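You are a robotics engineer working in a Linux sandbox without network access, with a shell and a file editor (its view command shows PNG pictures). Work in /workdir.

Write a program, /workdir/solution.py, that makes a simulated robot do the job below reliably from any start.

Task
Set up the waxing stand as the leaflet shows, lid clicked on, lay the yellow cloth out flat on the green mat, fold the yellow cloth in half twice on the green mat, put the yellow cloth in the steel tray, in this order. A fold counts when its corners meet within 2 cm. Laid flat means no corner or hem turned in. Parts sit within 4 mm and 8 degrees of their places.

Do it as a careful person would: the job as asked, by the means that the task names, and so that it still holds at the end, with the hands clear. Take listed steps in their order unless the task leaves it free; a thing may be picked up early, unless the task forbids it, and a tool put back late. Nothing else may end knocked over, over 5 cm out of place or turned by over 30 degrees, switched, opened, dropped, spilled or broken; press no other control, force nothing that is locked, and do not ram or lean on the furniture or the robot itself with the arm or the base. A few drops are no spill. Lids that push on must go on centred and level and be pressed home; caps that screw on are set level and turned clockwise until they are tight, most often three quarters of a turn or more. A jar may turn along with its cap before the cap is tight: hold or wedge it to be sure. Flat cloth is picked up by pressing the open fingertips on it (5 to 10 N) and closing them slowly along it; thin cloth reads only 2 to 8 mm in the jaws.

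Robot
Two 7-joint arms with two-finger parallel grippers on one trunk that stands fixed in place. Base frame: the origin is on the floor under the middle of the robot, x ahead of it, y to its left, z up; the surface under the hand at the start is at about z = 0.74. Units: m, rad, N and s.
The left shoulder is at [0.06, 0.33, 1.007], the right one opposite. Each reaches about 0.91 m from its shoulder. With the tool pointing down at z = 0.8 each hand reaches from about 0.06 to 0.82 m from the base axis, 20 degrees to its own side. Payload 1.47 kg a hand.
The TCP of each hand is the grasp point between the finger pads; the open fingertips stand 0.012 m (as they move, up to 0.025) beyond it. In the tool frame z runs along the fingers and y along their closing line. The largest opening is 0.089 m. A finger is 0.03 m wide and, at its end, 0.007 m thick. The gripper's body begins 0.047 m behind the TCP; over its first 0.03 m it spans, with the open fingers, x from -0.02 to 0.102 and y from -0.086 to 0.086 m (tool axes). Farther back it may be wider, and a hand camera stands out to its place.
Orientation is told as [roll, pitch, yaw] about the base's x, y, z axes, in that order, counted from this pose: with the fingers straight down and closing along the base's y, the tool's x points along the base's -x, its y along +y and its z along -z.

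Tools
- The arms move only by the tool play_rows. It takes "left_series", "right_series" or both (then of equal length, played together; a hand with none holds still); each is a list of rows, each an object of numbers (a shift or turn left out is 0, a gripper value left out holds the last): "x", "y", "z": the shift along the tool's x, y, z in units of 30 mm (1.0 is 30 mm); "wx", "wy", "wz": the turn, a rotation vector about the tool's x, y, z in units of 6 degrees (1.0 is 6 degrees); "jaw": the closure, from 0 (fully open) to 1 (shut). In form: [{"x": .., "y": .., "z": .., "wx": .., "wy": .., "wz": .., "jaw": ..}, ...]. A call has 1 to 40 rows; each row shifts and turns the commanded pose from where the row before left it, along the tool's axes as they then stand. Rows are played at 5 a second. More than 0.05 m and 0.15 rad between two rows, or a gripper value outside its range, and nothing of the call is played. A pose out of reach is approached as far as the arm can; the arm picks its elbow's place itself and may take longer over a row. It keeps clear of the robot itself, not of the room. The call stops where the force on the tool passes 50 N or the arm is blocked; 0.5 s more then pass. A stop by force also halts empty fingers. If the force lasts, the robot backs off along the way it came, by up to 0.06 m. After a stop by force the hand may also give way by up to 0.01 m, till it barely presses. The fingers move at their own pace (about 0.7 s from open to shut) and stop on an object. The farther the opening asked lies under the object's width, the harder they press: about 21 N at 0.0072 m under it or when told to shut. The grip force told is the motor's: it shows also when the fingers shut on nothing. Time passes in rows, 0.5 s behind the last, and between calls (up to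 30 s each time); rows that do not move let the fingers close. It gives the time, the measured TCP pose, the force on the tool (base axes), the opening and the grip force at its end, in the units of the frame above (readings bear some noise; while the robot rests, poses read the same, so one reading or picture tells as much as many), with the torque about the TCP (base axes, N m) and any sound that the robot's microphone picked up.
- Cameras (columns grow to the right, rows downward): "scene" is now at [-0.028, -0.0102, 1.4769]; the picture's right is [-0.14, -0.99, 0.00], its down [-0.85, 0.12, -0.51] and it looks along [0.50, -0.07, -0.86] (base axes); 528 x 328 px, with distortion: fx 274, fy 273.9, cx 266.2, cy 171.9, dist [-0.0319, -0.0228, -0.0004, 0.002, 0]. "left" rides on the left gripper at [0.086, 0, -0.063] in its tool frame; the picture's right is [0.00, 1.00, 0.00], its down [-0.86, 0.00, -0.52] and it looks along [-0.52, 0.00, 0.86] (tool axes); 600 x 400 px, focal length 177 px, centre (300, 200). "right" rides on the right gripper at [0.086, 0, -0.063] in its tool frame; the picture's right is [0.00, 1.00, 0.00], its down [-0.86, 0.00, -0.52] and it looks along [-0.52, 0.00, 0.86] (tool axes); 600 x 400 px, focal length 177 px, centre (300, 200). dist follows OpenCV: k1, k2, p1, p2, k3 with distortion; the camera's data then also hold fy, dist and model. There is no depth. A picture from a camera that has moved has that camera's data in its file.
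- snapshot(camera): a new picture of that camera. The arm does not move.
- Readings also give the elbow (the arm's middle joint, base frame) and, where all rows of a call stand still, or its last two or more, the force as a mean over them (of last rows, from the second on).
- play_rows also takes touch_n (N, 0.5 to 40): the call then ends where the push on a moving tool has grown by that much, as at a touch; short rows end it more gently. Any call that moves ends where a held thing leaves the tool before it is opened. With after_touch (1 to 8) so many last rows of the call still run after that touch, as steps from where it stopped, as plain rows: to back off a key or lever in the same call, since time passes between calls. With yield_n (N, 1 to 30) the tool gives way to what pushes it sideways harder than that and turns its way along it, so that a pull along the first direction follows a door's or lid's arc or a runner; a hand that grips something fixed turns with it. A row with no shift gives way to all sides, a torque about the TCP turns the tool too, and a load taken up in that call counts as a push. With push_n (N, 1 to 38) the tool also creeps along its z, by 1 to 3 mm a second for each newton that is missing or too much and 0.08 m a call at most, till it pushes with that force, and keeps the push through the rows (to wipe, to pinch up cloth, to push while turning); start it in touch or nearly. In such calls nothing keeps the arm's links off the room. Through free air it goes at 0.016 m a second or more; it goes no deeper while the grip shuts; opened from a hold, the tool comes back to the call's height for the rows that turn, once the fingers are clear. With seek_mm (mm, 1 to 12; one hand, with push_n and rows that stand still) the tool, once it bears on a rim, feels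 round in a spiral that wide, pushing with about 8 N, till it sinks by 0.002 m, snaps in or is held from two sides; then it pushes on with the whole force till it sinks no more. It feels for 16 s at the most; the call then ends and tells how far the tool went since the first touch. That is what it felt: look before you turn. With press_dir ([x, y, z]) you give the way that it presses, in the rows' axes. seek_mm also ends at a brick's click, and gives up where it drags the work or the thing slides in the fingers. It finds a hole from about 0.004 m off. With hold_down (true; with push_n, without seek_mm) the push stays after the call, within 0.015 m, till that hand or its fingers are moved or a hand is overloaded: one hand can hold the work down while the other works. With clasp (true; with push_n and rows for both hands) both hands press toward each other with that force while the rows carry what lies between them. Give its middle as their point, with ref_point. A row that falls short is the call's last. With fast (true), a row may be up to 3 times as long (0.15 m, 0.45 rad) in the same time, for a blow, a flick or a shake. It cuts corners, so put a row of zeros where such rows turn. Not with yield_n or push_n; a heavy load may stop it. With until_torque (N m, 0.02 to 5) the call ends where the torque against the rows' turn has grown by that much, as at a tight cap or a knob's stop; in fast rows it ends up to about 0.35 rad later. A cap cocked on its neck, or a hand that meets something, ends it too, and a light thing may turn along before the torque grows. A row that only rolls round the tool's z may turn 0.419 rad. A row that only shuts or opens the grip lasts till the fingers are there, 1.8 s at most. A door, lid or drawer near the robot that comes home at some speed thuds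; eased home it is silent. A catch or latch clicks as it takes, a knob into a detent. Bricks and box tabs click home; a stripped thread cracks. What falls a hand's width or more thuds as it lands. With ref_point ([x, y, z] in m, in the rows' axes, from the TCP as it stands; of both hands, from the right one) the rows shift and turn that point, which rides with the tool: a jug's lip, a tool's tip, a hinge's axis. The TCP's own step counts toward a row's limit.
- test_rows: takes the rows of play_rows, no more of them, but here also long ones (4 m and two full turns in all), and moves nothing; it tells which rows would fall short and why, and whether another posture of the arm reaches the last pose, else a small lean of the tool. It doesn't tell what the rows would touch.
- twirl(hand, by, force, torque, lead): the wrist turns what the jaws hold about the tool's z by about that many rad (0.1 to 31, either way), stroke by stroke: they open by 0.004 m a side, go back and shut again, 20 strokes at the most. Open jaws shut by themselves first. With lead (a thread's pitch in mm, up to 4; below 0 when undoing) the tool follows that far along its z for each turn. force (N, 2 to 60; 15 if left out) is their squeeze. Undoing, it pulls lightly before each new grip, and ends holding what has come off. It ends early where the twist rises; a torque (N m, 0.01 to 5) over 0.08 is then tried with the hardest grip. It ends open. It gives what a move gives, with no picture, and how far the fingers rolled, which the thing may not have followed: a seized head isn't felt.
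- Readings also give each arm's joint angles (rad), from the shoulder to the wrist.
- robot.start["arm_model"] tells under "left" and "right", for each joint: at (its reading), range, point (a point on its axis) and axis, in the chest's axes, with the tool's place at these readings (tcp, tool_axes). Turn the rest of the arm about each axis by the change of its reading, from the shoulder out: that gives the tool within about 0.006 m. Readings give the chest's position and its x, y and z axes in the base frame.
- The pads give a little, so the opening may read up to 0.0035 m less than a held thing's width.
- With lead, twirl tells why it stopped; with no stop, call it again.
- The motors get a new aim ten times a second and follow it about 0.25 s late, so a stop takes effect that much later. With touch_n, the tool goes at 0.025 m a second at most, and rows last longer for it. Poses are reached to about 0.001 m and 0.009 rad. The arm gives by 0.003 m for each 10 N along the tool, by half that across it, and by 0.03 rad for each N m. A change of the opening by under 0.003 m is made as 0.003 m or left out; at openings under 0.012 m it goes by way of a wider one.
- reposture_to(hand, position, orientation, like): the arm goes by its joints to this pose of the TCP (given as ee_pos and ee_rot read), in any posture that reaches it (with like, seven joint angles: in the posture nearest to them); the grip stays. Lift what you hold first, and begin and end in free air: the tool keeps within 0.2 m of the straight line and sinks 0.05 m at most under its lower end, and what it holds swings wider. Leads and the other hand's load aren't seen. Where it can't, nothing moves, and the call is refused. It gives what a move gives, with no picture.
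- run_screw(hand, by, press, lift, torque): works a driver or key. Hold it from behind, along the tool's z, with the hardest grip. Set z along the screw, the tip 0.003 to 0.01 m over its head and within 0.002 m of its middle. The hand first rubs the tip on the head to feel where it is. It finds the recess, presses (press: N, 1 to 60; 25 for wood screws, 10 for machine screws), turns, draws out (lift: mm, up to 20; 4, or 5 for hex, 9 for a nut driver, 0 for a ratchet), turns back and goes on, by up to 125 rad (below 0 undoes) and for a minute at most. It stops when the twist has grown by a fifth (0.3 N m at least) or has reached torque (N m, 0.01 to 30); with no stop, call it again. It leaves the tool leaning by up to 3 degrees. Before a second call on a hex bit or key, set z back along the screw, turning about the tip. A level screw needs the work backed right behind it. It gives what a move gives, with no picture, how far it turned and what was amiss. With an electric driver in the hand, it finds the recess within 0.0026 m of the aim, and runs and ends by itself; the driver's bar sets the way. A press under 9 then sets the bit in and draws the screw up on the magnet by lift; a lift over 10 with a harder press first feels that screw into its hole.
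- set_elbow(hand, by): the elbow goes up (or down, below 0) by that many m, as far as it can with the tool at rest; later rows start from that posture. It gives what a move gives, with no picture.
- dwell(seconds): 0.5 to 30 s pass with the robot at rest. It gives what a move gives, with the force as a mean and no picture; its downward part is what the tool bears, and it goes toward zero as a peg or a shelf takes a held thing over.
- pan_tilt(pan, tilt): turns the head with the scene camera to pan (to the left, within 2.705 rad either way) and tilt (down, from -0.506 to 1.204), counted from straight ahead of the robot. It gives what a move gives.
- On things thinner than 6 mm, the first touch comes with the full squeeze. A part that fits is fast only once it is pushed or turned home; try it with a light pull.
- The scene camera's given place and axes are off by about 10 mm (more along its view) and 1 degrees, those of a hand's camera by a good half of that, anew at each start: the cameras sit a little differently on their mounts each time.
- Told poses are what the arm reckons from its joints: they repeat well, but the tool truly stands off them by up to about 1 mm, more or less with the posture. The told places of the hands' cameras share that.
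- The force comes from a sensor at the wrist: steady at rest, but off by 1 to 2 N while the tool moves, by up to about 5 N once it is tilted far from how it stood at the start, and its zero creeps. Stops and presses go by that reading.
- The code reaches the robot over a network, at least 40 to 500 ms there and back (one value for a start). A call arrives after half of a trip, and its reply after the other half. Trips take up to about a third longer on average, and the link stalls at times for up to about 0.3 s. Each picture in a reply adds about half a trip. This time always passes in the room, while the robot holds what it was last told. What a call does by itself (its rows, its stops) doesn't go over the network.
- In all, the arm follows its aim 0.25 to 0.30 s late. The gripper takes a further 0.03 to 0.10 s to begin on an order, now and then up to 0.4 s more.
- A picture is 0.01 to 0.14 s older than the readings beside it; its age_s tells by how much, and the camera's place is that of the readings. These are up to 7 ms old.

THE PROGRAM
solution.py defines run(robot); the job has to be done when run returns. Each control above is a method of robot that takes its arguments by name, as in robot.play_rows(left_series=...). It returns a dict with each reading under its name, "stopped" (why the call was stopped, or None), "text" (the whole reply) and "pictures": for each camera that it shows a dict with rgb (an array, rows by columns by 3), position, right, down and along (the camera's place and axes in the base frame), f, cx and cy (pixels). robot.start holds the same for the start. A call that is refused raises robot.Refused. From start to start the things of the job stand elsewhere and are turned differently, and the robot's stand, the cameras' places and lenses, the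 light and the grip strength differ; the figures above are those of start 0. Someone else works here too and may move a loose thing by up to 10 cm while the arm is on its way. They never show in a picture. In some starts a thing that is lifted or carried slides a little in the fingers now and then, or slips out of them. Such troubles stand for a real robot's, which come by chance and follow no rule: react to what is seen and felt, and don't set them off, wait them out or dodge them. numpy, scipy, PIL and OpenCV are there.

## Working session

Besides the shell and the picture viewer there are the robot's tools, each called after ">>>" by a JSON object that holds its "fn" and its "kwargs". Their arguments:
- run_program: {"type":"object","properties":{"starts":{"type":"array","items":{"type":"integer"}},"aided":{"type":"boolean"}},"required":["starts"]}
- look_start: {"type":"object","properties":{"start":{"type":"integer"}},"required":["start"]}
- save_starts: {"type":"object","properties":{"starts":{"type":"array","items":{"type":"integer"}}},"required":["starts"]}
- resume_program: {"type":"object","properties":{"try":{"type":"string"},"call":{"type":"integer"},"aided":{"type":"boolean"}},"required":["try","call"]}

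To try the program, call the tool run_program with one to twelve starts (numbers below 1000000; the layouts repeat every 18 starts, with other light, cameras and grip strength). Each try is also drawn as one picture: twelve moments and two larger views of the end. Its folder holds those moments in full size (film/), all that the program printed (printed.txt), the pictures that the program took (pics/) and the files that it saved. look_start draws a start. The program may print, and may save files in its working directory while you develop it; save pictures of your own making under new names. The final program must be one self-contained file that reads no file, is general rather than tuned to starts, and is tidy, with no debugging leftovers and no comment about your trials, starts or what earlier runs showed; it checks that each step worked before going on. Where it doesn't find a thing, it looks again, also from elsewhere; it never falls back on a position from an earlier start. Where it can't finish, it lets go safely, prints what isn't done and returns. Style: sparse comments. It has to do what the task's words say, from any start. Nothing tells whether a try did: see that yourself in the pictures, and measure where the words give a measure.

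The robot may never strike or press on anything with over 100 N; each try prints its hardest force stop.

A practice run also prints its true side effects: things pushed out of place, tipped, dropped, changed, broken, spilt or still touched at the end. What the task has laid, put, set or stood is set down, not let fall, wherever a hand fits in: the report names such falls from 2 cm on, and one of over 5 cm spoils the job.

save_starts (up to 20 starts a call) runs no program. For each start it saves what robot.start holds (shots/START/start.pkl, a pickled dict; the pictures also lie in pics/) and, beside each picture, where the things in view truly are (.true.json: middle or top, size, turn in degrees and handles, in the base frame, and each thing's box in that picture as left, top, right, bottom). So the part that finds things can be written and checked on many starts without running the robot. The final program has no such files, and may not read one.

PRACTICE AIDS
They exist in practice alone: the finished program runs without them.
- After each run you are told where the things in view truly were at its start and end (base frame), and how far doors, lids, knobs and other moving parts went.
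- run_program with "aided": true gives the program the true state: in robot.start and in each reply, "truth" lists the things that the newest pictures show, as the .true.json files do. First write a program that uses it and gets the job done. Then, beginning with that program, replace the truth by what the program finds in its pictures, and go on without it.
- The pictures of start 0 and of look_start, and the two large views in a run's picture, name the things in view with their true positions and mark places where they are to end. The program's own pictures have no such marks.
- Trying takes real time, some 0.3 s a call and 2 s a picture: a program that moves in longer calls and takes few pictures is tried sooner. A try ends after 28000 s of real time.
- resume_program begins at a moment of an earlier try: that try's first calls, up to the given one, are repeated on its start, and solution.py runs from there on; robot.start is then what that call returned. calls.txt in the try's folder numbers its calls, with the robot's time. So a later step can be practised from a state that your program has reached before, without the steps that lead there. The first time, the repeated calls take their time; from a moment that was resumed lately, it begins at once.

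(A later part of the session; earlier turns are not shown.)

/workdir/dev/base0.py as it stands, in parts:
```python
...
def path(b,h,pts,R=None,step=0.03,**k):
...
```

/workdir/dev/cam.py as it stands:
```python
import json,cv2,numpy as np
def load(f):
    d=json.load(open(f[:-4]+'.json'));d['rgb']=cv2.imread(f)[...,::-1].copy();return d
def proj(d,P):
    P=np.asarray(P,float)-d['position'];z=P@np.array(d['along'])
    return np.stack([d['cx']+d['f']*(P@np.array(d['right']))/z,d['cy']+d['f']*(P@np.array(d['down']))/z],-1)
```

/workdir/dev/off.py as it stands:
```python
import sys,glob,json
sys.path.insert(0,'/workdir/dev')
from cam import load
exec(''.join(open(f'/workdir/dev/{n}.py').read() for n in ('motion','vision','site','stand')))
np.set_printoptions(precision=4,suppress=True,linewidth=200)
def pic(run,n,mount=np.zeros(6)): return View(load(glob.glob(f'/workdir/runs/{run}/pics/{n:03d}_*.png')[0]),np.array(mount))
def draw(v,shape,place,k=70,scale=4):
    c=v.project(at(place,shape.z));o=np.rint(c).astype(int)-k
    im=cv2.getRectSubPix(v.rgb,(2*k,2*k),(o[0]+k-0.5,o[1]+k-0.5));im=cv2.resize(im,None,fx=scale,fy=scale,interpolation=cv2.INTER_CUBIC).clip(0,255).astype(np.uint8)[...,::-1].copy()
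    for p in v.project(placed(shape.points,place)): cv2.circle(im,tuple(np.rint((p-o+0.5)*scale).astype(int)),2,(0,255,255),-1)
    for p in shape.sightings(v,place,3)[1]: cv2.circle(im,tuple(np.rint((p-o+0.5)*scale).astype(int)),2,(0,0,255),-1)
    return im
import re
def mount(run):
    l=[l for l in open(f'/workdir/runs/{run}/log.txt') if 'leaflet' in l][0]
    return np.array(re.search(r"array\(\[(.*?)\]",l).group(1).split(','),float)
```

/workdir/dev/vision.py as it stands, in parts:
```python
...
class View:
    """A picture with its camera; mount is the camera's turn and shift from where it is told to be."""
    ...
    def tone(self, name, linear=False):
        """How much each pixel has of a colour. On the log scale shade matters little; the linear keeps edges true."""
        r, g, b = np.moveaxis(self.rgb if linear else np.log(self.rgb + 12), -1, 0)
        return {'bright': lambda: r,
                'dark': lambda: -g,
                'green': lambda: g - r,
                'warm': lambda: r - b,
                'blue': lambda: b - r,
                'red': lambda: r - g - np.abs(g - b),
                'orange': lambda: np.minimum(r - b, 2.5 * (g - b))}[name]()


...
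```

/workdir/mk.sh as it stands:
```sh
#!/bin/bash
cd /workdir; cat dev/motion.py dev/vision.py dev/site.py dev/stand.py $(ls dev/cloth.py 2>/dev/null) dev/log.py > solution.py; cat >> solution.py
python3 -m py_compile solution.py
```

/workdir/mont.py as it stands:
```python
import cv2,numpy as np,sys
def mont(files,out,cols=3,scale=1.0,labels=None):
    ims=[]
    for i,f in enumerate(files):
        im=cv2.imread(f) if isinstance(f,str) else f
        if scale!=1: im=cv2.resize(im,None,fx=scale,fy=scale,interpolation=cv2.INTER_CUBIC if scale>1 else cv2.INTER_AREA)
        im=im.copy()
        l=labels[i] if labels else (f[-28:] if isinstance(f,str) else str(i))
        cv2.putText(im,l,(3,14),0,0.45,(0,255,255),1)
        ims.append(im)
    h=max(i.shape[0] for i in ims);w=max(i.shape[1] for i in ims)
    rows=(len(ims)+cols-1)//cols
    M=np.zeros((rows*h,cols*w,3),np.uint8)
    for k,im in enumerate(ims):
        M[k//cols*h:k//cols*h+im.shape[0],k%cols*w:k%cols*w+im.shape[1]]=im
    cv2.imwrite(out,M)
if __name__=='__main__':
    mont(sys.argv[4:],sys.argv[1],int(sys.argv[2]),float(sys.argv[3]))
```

View /workdir/v/a.png

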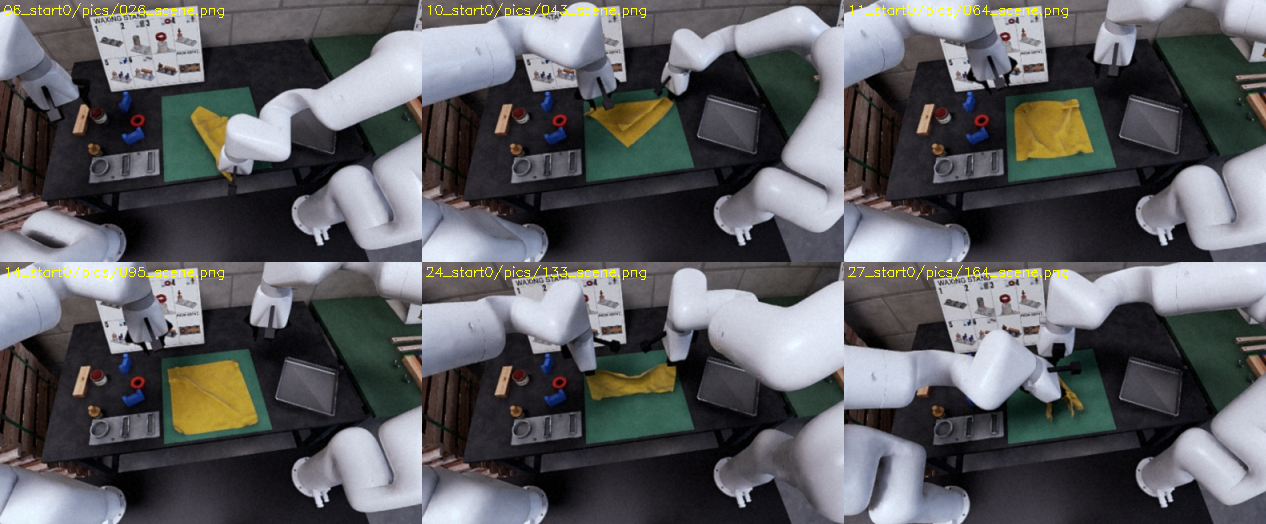

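```bash
cd /workdir; python3 mont.py v/b.png 3 0.8 $(for r in 011 014 020 024 025 027; do ls runs/${r}_start0/pics/*left.png | tail -1; done); cat runs/024_start0/printed.txt | cut -c1-260
```

```text
[[ 0.268 -0.204]
 [ 0.276  0.089]
 [ 0.565  0.117]
 [ 0.571 -0.186]]
pressed t=155.2 l [0.4187, 0.0887, 0.7669] F[-0.6, 0.9, 4.7] w0.0500 r [0.4167, -0.182, 0.7666] F[0.0, -1.3, 5.9] w0.0500 ([[0.268, -0.204, 0.749], [0.276, 0.089, 0.744], [0.565, 0.117, 0.747], [0.571, -0.186, 0.758]], 0.94, 0.761)
pinched t=158.4 l [0.4191, 0.088, 0.7688] F[-0.5, -0.6, 5.4] w0.0021 r [0.4165, -0.1818, 0.7686] F[0.5, 0.1, 5.9] w0.0021 ([[0.277, -0.204, 0.747], [0.292, 0.093, 0.744], [0.562, 0.118, 0.748], [0.554, -0.194, 0.759]], 0.91, 0.76)
 t=161.5 l [0.4191, 0.0892, 0.9291] F[0.2, 0.0, -0.2] w0.0021 r [0.4155, -0.1816, 0.9315] F[0.7, 0.0, 0.0] w0.0021 ([[0.394, -0.2, 0.768], [0.412, 0.092, 0.774], [0.419, 0.109, 0.759], [0.427, -0.193, 0.769]], 0.1, 0.919)
   gaps [34, 24, 293, 302, 310, 285]
 t=165.0 l [0.2247, 0.0873, 0.9333] F[0.2, -0.2, 0.0] w0.0021 r [0.2244, -0.1805, 0.932] F[0.4, -0.1, 0.2] w0.0021 ([[0.201, -0.198, 0.769], [0.207, 0.092, 0.779], [0.215, 0.111, 0.765], [0.239, -0.188, 0.769]], 0.11, 0.921)
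   gaps [39, 25, 290, 300, 309, 282]
 t=168.6 l [0.4196, 0.0884, 0.7736] F[-0.1, -0.1, -0.2] w0.0021 r [0.4185, -0.1816, 0.7718] F[0.4, -0.2, 0.0] w0.0021 ([[0.278, -0.201, 0.753], [0.292, 0.093, 0.747], [0.279, 0.115, 0.748], [0.287, -0.186, 0.743]], 0.48, 0.761)
   gaps [20, 26, 294, 301, 316, 279]
 t=170.2 l [0.4194, 0.0883, 0.7737] F[0.2, -0.1, 0.1] w0.0199 r [0.4185, -0.1818, 0.7718] F[0.4, -0.3, -0.1] w0.0199 ([[0.277, -0.201, 0.753], [0.291, 0.093, 0.746], [0.279, 0.115, 0.747], [0.287, -0.186, 0.743]], 0.49, 0.758)
 t=172.7 l [0.4595, 0.0881, 0.8232] F[0.0, -0.2, 0.0] w0.0199 r [0.4585, -0.1814, 0.8217] F[0.7, -0.4, 0.1] w0.0199 ([[0.277, -0.201, 0.753], [0.291, 0.093, 0.746], [0.279, 0.115, 0.747], [0.287, -0.186, 0.743]], 0.5, 0.753)
   gaps [21, 25, 294, 301, 316, 279]
65.59289050102234
```

View /workdir/v/b.png

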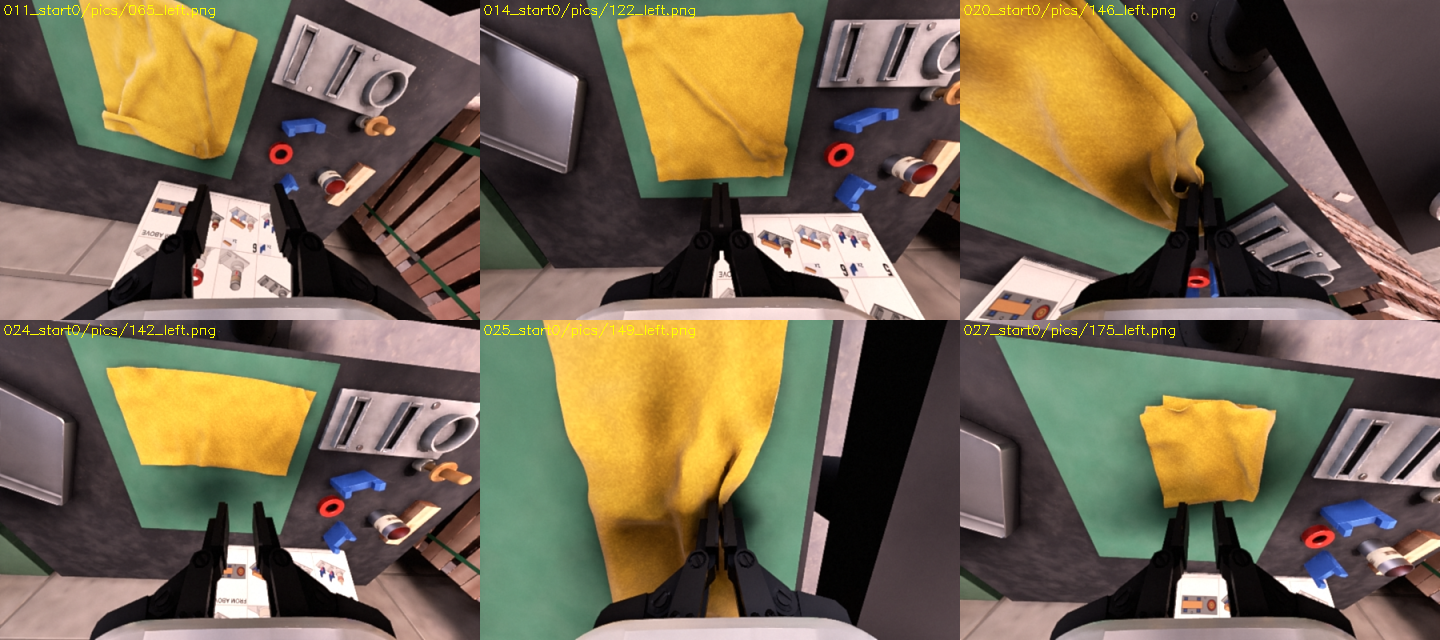

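```bash
cd /workdir; for r in 021 022 023 025 026; do echo "=== $r"; awk '/^def run/{f=1} f' runs/${r}_start0/solution.py; sed -E 's/F\[[^]]*\]//g' runs/${r}_start0/printed.txt | cut -c1-250; done
```

```text
=== 021
def run(robot):
    b=Body(robot);t=time.time()
    mx,my=0.435,-0.055
    b.follow({'left':[Pose([0.35,0.25,0.95],0.785)],'right':[Pose([0.5,-0.25,0.95],-np.pi)]})
    brief(b)
    for lean in (0,0.15,0.3,0.45):
        x0=mx-0.17+0.02;x1=mx-0.02-0.016;yl=my-0.015+0.15-0.024;yr=my-0.015-0.15+0.024
        L=[];Rr=[]
        for s in (0,0,0.25,0.5,0.75,1):
            y=yl+s*(yr-yl);z=0.775+0.085*min(1,3*min(s,1-s))
            L.append(Pose([x0,y,z],0.785-1.57*s,[0,-lean]));Rr.append(Pose([x1,y,z],-np.pi,[0,lean]))
        Rr[0]=Rr[0].shifted([0,-0.2,0.05])
        t0=time.time();o=probe(b,{'left':L,'right':Rr})
        print(lean,time.time()-t0,{k:v for k,v in o.items() if k not in b.state},o['text'][:900])
 t=5.4 l [0.3497, 0.2501, 0.9513]  w0.0888 r [0.5007, -0.2497, 0.949]  w0.0888 ([[0.423, -0.402, 0.745], [0.339, -0.497, 0.774], [0.42, -0.467, 0.774], [0.565, -0.412, 0.741]], 0.28, 0.8)
0 0.8649508953094482 {'left hand would fall short': 'row 3 (row 3: the arm would meet the other arm; short by 0.081 m and 0.349 rad; another posture of the arm reaches the last pose)'} left hand would fall short: row 3 (row 3: the arm would meet the 
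0.15 0.48105716705322266 {'left hand would fall short': 'row 6 (row 6: the arm would meet the other arm; short by 0.051 m and 0.209 rad; another posture of the arm reaches the last pose)'} left hand would fall short: row 6 (row 6: the arm would meet 
0.3 0.20756220817565918 {'every row is in reach': ''} every row is in reach
0.45 0.18831396102905273 {'every row is in reach': ''} every row is in reach
=== 022
def run(robot):
    b=Body(robot);t=time.time()
    c=own(b)[:,:2]
    u=unit(c[0]+c[3]-c[1]-c[2]);v=np.array([-u[1],u[0]])   # u to the right, v far
    P=c[1];P2=c[0];Q=c[1]+0.153*v;Q2=c[0]+0.153*v
    dP=unit(u+v);dP2=unit(-u+v)
    b.follow({'left':[Pose(at(P,0.86),bearing(v)+0.785)],'right':[Pose([0.45,-0.2,0.95],-np.pi)]})
    gpinch(b,{'left':dict(pt=P,ins=dP,yaw=bearing(v)+0.785,w0=0.05,out=-0.008,k=1.0,tilt=0.0)},push=6,zt=0.743);shut(b,['left'],6)
    A=b.aim['left']
    b.go('left',Pose(A.p+[0,0,0.015],A.yaw,[0.25,-0.45]),step=0.02);brief(b);gaps(b)
    snap(b,'right')
    gpinch(b,{'right':dict(pt=Q-0.016*v,ins=u,yaw=bearing(v)-np.pi,w0=0.05,out=-0.012,k=1.0,tilt=0.0)},push=6,zt=0.743,high=0.83);shut(b,['right'],6)
    snap(b,'right');snap(b,'left')
    A={h:b.aim[h] for h in HANDS}
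    if min(b.width(h) for h in HANDS)<0.001: return
    Z={'left':Pose(at(P2+0.042*dP2,0.778),bearing(v)-0.785,[0,-0.35]),'right':Pose(at(Q2-0.016*v-0.038*u,0.778),bearing(v)-np.pi,[0,0.3])}
    for h in HANDS: Z[h].p[:2]-=Z[h].lean*0.024
    W={h:arch(A[h],Z[h],0.78) for h in HANDS}
    for i in range(5): W['right'][i].lean=np.array([0,0.3*min(1,(i+1)/2)])
    ok=b.follow({h:W[h][:3] for h in HANDS},step=0.025);brief(b,ok);snap(b,'scene')
    ok=b.follow({h:W[h][3:] for h in HANDS},step=0.025);brief(b,ok);gaps(b);snap(b,'scene');snap(b,'right');snap(b,'left')
    b.grip(HANDS,[jaw_for(0.02)]);brief(b)
    out={'left':-dP2,'right':u}
    ok=b.follow({h:[Z[h].shifted(at(0.045*out[h],0)),Z[h].shifted(at(0.045*out[h],0.05))] for h in HANDS},step=0.012);brief(b,ok);gaps(b)
    b.follow({'left':[Pose([0.36,-0.1,0.9],0.0)],'right':[Pose([0.5,-0.42,0.95],-2.0)]});snap(b,'left');snap(b,'scene');brief(b)
    print(time.time()-t)
pressed t=174.7 l [0.2873, 0.0752, 0.7669]  w0.0504 ([[0.265, -0.204, 0.751], [0.276, 0.089, 0.743], [0.289, 0.077, 0.745], [0.273, -0.193, 0.747]], 0.51, 0.767)
pinched t=177.4 l [0.3031, 0.0579, 0.7691]  w0.0023 ([[0.265, -0.204, 0.751], [0.303, 0.061, 0.743], [0.303, 0.058, 0.766], [0.274, -0.193, 0.747]], 0.48, 0.766)
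 t=180.6 l [0.3028, 0.0581, 0.7829]  w0.0023 r [0.4502, -0.1996, 0.9493]  w0.0195 ([[0.265, -0.204, 0.751], [0.309, 0.049, 0.757], [0.303, 0.057, 0.78], [0.275, -0.193, 0.748]], 0.48, 0.78)
   gaps [15, 25, 257, 254, 265, 245]
pressed t=185.3 r [0.412, 0.0706, 0.7672]  w0.0504 ([[0.265, -0.203, 0.751], [0.309, 0.049, 0.757], [0.303, 0.057, 0.78], [0.276, -0.192, 0.747]], 0.48, 0.78)
pinched t=188.0 r [0.4113, 0.0488, 0.7693]  w0.0067 ([[0.265, -0.203, 0.751], [0.309, 0.049, 0.757], [0.304, 0.057, 0.78], [0.279, -0.191, 0.747]], 0.47, 0.78)
reshut t=189.0 r [0.4114, 0.0489, 0.7693]  w0.0067 ([[0.265, -0.203, 0.751], [0.309, 0.049, 0.757], [0.303, 0.057, 0.78], [0.279, -0.191, 0.747]], 0.47, 0.78)
reshut t=190.1 r [0.4114, 0.0489, 0.7693]  w0.0067 ([[0.265, -0.203, 0.751], [0.309, 0.049, 0.757], [0.303, 0.057, 0.78], [0.279, -0.191, 0.747]], 0.47, 0.78)
False t=192.8 l [0.3001, -0.0542, 0.8582]  w0.0023 r [0.4065, -0.069, 0.8556]  w0.0023 ([[0.265, -0.204, 0.751], [0.306, -0.062, 0.832], [0.3, -0.055, 0.855], [0.279, -0.191, 0.747]], 0.28, 0.859)
True t=195.1 l [0.2984, -0.1669, 0.7791]  w0.0023 r [0.4031, -0.18, 0.78]  w0.0023 ([[0.264, -0.204, 0.748], [0.303, -0.176, 0.754], [0.296, -0.166, 0.775], [0.28, -0.195, 0.745]], 0.22, 0.784)
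   gaps [19, 24, 48, 45, 57, 31]
 t=196.7 l [0.2968, -0.1677, 0.7798]  w0.0204 r [0.4042, -0.1799, 0.781]  w0.0204 ([[0.264, -0.204, 0.747], [0.308, -0.171, 0.752], [0.296, -0.18, 0.783], [0.28, -0.195, 0.746]], 0.23, 0.784)
True t=199.2 l [0.2635, -0.1972, 0.827]  w0.0204 r [0.4019, -0.2244, 0.829]  w0.0204 ([[0.264, -0.204, 0.748], [0.285, -0.191, 0.758], [0.29, -0.235, 0.744], [0.278, -0.196, 0.746]], 0.27, 0.781)
   gaps [16, 46, 27, 41, 41, 15]
 t=201.9 l [0.36, -0.0993, 0.9]  w0.0204 r [0.5004, -0.4202, 0.9507]  w0.0204 ([[0.264, -0.204, 0.748], [0.285, -0.191, 0.758], [0.29, -0.235, 0.744], [0.278, -0.196, 0.746]], 0.27, 0.781)
99.82615399360657
=== 023
def run(robot):
    b=Body(robot);t=time.time()
    c=own(b)[:,:2];print(c)
    u=unit(c[2]+c[3]-c[0]-c[1]);v=np.array([-u[1],u[0]])   # u far, v left
    M={'left':(c[1]+c[2])/2-0.013*v,'right':(c[0]+c[3])/2+0.013*v}
    Y={h:bearing(u)+1.571*SIDE[h] for h in HANDS}
    b.follow({h:[Pose([0.42,-0.05+0.18*SIDE[h],0.95],0.8*SIDE[h]),Pose(at(M[h],0.85),Y[h])] for h in HANDS})
    w0=0.05
    gpinch(b,{h:dict(pt=M[h]-0.003*u,ins=u,yaw=Y[h],w0=w0,out=-w0/2,k=0.5) for h in HANDS},push=6,zt=0.743);shut(b,HANDS,6)
    snap(b,'left');snap(b,'right')
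    if min(b.width(h) for h in HANDS)<0.001: return
    A={h:b.aim[h] for h in HANDS}
    H=0.768+0.14
    b.follow({h:[A[h].raised(H)] for h in HANDS},step=0.02);brief(b);gaps(b);snap(b,'scene')
    xs=0.255
    b.follow({h:[Pose([xs-0.015,A[h].p[1],H],Y[h])] for h in HANDS},step=0.02,rest=3);brief(b);gaps(b);snap(b,'left')
    Z={h:Pose([xs+0.15,A[h].p[1],0.774],Y[h]) for h in HANDS}
    b.follow({h:[Pose([xs+0.02,A[h].p[1],H-0.03],Y[h]),Z[h]] for h in HANDS},step=0.02);brief(b);gaps(b);snap(b,'left')
    b.grip(HANDS,[jaw_for(0.02)]);brief(b)
    b.follow({h:[Z[h].shifted([0.04,0,0]),Z[h].shifted([0.04,0,0.05])] for h in HANDS},step=0.012);brief(b);gaps(b)
    b.follow({'left':[Pose([0.38,0.0,0.95],0.1)],'right':[Pose([0.42,-0.35,0.98],-0.3)]})
    snap(b,'left')
    print(time.time()-t)
[[ 0.268 -0.204]
 [ 0.276  0.089]
 [ 0.565  0.117]
 [ 0.571 -0.186]]
pressed t=155.2 l [0.4187, 0.0887, 0.7669]  w0.0500 r [0.4167, -0.182, 0.7666]  w0.0500 ([[0.268, -0.204, 0.749], [0.276, 0.089, 0.744], [0.565, 0.117, 0.747], [0.571, -0.186, 0.758]], 0.94, 0.761)
pinched t=158.4 l [0.4191, 0.088, 0.7688]  w0.0021 r [0.4165, -0.1818, 0.7686]  w0.0021 ([[0.277, -0.204, 0.747], [0.292, 0.093, 0.744], [0.562, 0.118, 0.748], [0.554, -0.194, 0.759]], 0.91, 0.76)
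 t=161.2 l [0.4188, 0.0888, 0.9047]  w0.0021 r [0.4156, -0.1816, 0.9065]  w0.0021 ([[0.385, -0.197, 0.747], [0.386, 0.094, 0.753], [0.464, 0.11, 0.744], [0.45, -0.197, 0.755]], 0.27, 0.894)
   gaps [65, 80, 291, 308, 317, 298]
 t=164.5 l [0.2405, 0.0881, 0.9056]  w0.0021 r [0.2389, -0.1815, 0.9068]  w0.0021 ([[0.26, -0.198, 0.744], [0.273, 0.095, 0.759], [0.287, 0.111, 0.745], [0.284, -0.196, 0.755]], 0.2, 0.895)
   gaps [26, 25, 294, 307, 310, 291]
 t=167.8 l [0.4049, 0.0889, 0.7703]  w0.0021 r [0.4032, -0.1824, 0.771]  w0.0021 ([[0.266, -0.199, 0.751], [0.287, 0.098, 0.754], [0.298, 0.111, 0.744], [0.283, -0.199, 0.744]], 0.42, 0.767)
   gaps [18, 20, 298, 310, 312, 297]
 t=169.4 l [0.4048, 0.0891, 0.7703]  w0.0199 r [0.4031, -0.1824, 0.7712]  w0.0199 ([[0.266, -0.199, 0.75], [0.287, 0.098, 0.754], [0.298, 0.111, 0.744], [0.283, -0.199, 0.744]], 0.43, 0.767)
 t=171.9 l [0.4446, 0.0894, 0.8207]  w0.0199 r [0.4434, -0.1818, 0.8213]  w0.0199 ([[0.266, -0.199, 0.75], [0.287, 0.099, 0.754], [0.298, 0.111, 0.744], [0.283, -0.199, 0.744]], 0.44, 0.767)
   gaps [18, 19, 299, 310, 312, 298]
69.61747813224792
=== 025
def run(robot):
    b=Body(robot);t=time.time()
    c=own(b)[:,:2]
    N=c.mean(0)+[0,0];F=np.array([0.432,-0.047])
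    ex,ey=np.array([1.,0]),np.array([0,1.])
    b.follow({'left':[Pose([0.3,0.0,0.88],1.571,[0,-0.3])],'right':[Pose([0.42,-0.22,0.9],-1.571,[0,0.3])]})
    dpinch(b,'left',N,ex,1.571,lean=[0,-0.3]);snap(b,'left')
    dpinch(b,'right',F,-ex,-1.571,s=0.028,drag=0,gap=0.012,lean=[0,0.3]);snap(b,'right')
    if min(b.width(h) for h in HANDS)<0.001: return
    A={h:b.aim[h] for h in HANDS}
    H=0.935
    def to(dy,z): return {h:[Pose([A[h].p[0],A[h].p[1]+dy,z],A[h].yaw,A[h].lean)] for h in HANDS}
    b.follow(to(0,0.81),step=0.02);snap(b,'left')
    b.follow(to(0,H),step=0.02);brief(b);gaps(b);snap(b,'scene')
    b.follow(to(-0.10,H),step=0.02,rest=3);brief(b);gaps(b);snap(b,'left')
    b.follow(to(-0.07,H-0.035),step=0.02)
    b.follow(to(0.085,0.779),step=0.02);brief(b);gaps(b);snap(b,'left')
    b.grip(HANDS,[jaw_for(0.02)]);brief(b)
    o={'left':-ex,'right':ex}
    b.follow({h:[b.aim[h].shifted(at(0.035*o[h],0)),b.aim[h].shifted(at(0.035*o[h],0.05))] for h in HANDS},step=0.012);brief(b);gaps(b)
    b.follow({'left':[Pose([0.36,-0.03,0.88],0.1)],'right':[Pose([0.42,-0.35,0.98],-0.3)]})
    snap(b,'left')
    print(time.time()-t)
pinched t=186.3 l [0.3161, -0.0534, 0.7721]  w0.0032 ([[0.276, -0.191, 0.757], [0.292, 0.086, 0.745], [0.276, 0.107, 0.744], [0.289, -0.181, 0.743]], 0.44, 0.763)
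   >> play_rows ['stops so far: 1, the hardest at 50 N', 'stopped in row 6 (right hand): the force on the tool passed its limit at 50 N (the readings are from after the stop) (hand on the other arm); the commanded pose is now the measured one']
SHORT t=188.5 l [0.315, -0.0514, 0.7724]  w0.0032 r [0.4324, -0.0422, 0.7995]  w0.0399 ([[0.275, -0.19, 0.755], [0.292, 0.086, 0.745], [0.276, 0.106, 0.744], [0.289, -0.181, 0.743]], 0.44, 0.764)
Traceback (most recent call last):
  File "solution.py", line 310, in run
    dpinch(b,'right',F,-ex,-1.571,s=0.028,drag=0,gap=0.012,lean=[0,0.3]);snap(b,'right')
    ~~~~~~^^^^^^^^^^^^^^^^^^^^^^^^^^^^^^^^^^^^^^^^^^^^^^^^^^^^^^^^^^^^^^
  File "solution.py", line 292, in dpinch
    if not ok: brief(b,'SHORT');raise Trouble('short')
                                ^^^^^^^^^^^^^^^^^^^^^^
<run_path>.Trouble: short
=== 026
def run(robot):
    b=Body(robot)
    # right camera looks along +y, level
    b.follow({'left':[Pose([0.48,0.13,0.92],0)],'right':[Pose([0.48,-0.2,1.05],-1.571+0.0,[0,0.0])]})
    b.go('right',Pose([0.48,-0.1,1.05],-4.712+3.1416,[0,0.0]))
    b.go('right',Pose([0.48,-0.15,1.08],-3.14,[0,0.0]),Pose([0.48,-0.1,1.02],-4.712,[0,1.0]));brief(b)
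    for yaw,j in ((0,0),(0,1),(1.571,1),(1.571,0.45),(1.571,0)):
        b.go('left',Pose([0.48,0.13,0.92],yaw),jaw=j,rest=4);brief(b);snap(b,'right')
 t=10.2 l [0.4794, 0.1307, 0.9196]  w0.0888 r [0.4805, -0.0994, 1.0199]  w0.0888 ([[0.423, -0.402, 0.745], [0.339, -0.497, 0.774], [0.42, -0.467, 0.774], [0.565, -0.412, 0.741]], 0.28, 0.8)
 t=11.8 l [0.4794, 0.1307, 0.9196]  w0.0888 r [0.4804, -0.0998, 1.0199]  w0.0888 ([[0.423, -0.402, 0.745], [0.339, -0.497, 0.774], [0.42, -0.467, 0.774], [0.565, -0.412, 0.741]], 0.28, 0.8)
 t=14.3 l [0.4794, 0.1307, 0.9196]  w0.0000 r [0.4804, -0.0998, 1.0199]  w0.0888 ([[0.423, -0.402, 0.745], [0.339, -0.497, 0.774], [0.42, -0.467, 0.774], [0.565, -0.412, 0.741]], 0.28, 0.8)
 t=18.3 l [0.4797, 0.1304, 0.9195]  w0.0000 r [0.4804, -0.0997, 1.0199]  w0.0888 ([[0.423, -0.402, 0.745], [0.339, -0.497, 0.774], [0.42, -0.467, 0.774], [0.565, -0.412, 0.741]], 0.28, 0.8)
 t=20.6 l [0.4797, 0.1304, 0.9195]  w0.0491 r [0.4804, -0.0997, 1.0199]  w0.0888 ([[0.423, -0.402, 0.745], [0.339, -0.497, 0.774], [0.42, -0.467, 0.774], [0.565, -0.412, 0.741]], 0.28, 0.8)
 t=22.8 l [0.4797, 0.1304, 0.9195]  w0.0888 r [0.4804, -0.0998, 1.0199]  w0.0888 ([[0.423, -0.402, 0.745], [0.339, -0.497, 0.774], [0.42, -0.467, 0.774], [0.565, -0.412, 0.741]], 0.28, 0.8)
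```

```bash
cd /workdir; python3 - <<'E'
import re
s=open('dev/vision.py').read()
if "'yellow'" not in s:
    s=s.replace("""                'orange': lambda""","""                'yellow': lambda: np.minimum(r, g) - b,
                'orange': lambda""")
open('dev/vision.py','w').write(s)
E
cat > /tmp/y.py <<'E'
exec(open('/workdir/dev/off.py').read())
ims=[]
for s in range(18):
    for cam in ('scene',):
        f=glob.glob(f'/workdir/shots/{s}/pics/*_{cam}.png')[0]
        v=View(load(f));y=v.tone('yellow')
        m=(cv2.GaussianBlur(y,(0,0),1)>0.5).astype(np.uint8)
        n,l,st,_=cv2.connectedComponentsWithStats(m)
        o=np.argsort(-st[1:,4])[:3]+1
        print(s,[(int(st[i,4]),np.percentile(y[l==i],[10,50,90]).round(2)) for i in o])
for s in (0,5,9,12,13,17):
    f=sorted(glob.glob(f'/workdir/runs/029_start{s}/pics/*_right.png'))[-1]
    v=View(load(f));y=v.tone('yellow')
    m=(cv2.GaussianBlur(y,(0,0),1)>0.5).astype(np.uint8)
    n,l,st,_=cv2.connectedComponentsWithStats(m)
    o=np.argsort(-st[1:,4])[:3]+1
    print(s,[(int(st[i,4]),np.percentile(y[l==i],[10,50,90]).round(2)) for i in o])
    ims+= [v.rgb[...,::-1].astype(np.uint8), cv2.cvtColor((y*160).clip(0,255).astype(np.uint8),cv2.COLOR_GRAY2BGR)]
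sys.path.insert(0,'/workdir')
from mont import mont
mont(ims,'/workdir/v/a.png',4,0.6)
E
python3 /tmp/y.py
```

```text
0 [(2116, array([0.57, 0.81, 1.03])), (12, array([0.51, 0.52, 0.58])), (3, array([0.45, 0.5 , 0.65]))]
1 [(1920, array([0.58, 0.92, 1.2 ])), (25, array([0.51, 0.6 , 0.78])), (2, array([0.62, 0.7 , 0.79]))]
2 [(1754, array([0.59, 0.94, 1.25])), (29, array([0.53, 0.59, 0.67]))]
3 [(2210, array([0.61, 0.91, 1.14])), (18, array([0.48, 0.55, 0.63]))]
4 [(2079, array([0.58, 0.83, 1.03])), (8, array([0.54, 0.6 , 0.75]))]
5 [(1395, array([0.53, 0.81, 1.17])), (31, array([0.47, 0.61, 0.74])), (23, array([0.49, 0.61, 0.66]))]
6 [(1949, array([0.57, 0.88, 1.15]))]
7 [(1669, array([0.55, 0.86, 1.18]))]
8 [(1627, array([0.59, 0.92, 1.16])), (28, array([0.52, 0.58, 0.76])), (1, array([0.57, 0.57, 0.57]))]
9 [(2063, array([0.55, 0.83, 1.17])), (32, array([0.49, 0.55, 0.62])), (4, array([0.47, 0.83, 1.18]))]
10 [(2425, array([0.58, 0.9 , 1.2 ])), (4, array([0.55, 0.61, 0.65]))]
11 [(1817, array([0.59, 0.92, 1.17])), (3, array([0.55, 0.56, 0.56])), (3, array([0.53, 0.55, 0.63]))]
12 [(1880, array([0.62, 0.94, 1.23])), (21, array([0.5 , 0.57, 0.69]))]
13 [(1218, array([0.65, 0.95, 1.2 ])), (41, array([0.51, 0.58, 0.71]))]
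14 [(1773, array([0.59, 0.89, 1.19])), (28, array([0.53, 0.61, 0.75]))]
15 [(645, array([0.57, 0.82, 1.1 ])), (112, array([0.51, 0.67, 0.79])), (3, array([0.54, 0.55, 0.63]))]
16 [(1613, array([0.56, 0.83, 1.15])), (5, array([0.54, 0.58, 0.67]))]
17 [(1216, array([0.57, 0.9 , 1.22])), (54, array([0.55, 0.65, 0.84])), (11, array([0.51, 0.57, 0.64]))]
0 [(19666, array([0.62, 0.96, 1.11])), (2248, array([0.55, 0.9 , 1.24])), (14, array([0.54, 0.59, 0.62]))]
5 [(22437, array([0.66, 0.97, 1.12])), (1020, array([0.53, 1.  , 1.26])), (246, array([0.54, 0.67, 0.8 ]))]
9 [(20141, array([0.65, 0.97, 1.25])), (500, array([0.54, 0.73, 0.9 ])), (303, array([0.55, 0.78, 0.93]))]
12 [(22199, array([0.62, 0.95, 1.15])), (627, array([0.54, 0.63, 0.76])), (421, array([0.62, 0.82, 1.04]))]
13 [(18337, array([0.65, 0.99, 1.12])), (1729, array([0.54, 0.72, 0.92])), (63, array([0.55, 0.6 , 0.69]))]
17 [(22004, array([0.63, 0.92, 1.09])), (1817, array([0.56, 0.9 , 1.13])), (172, array([0.5 , 0.52, 0.54]))]
```

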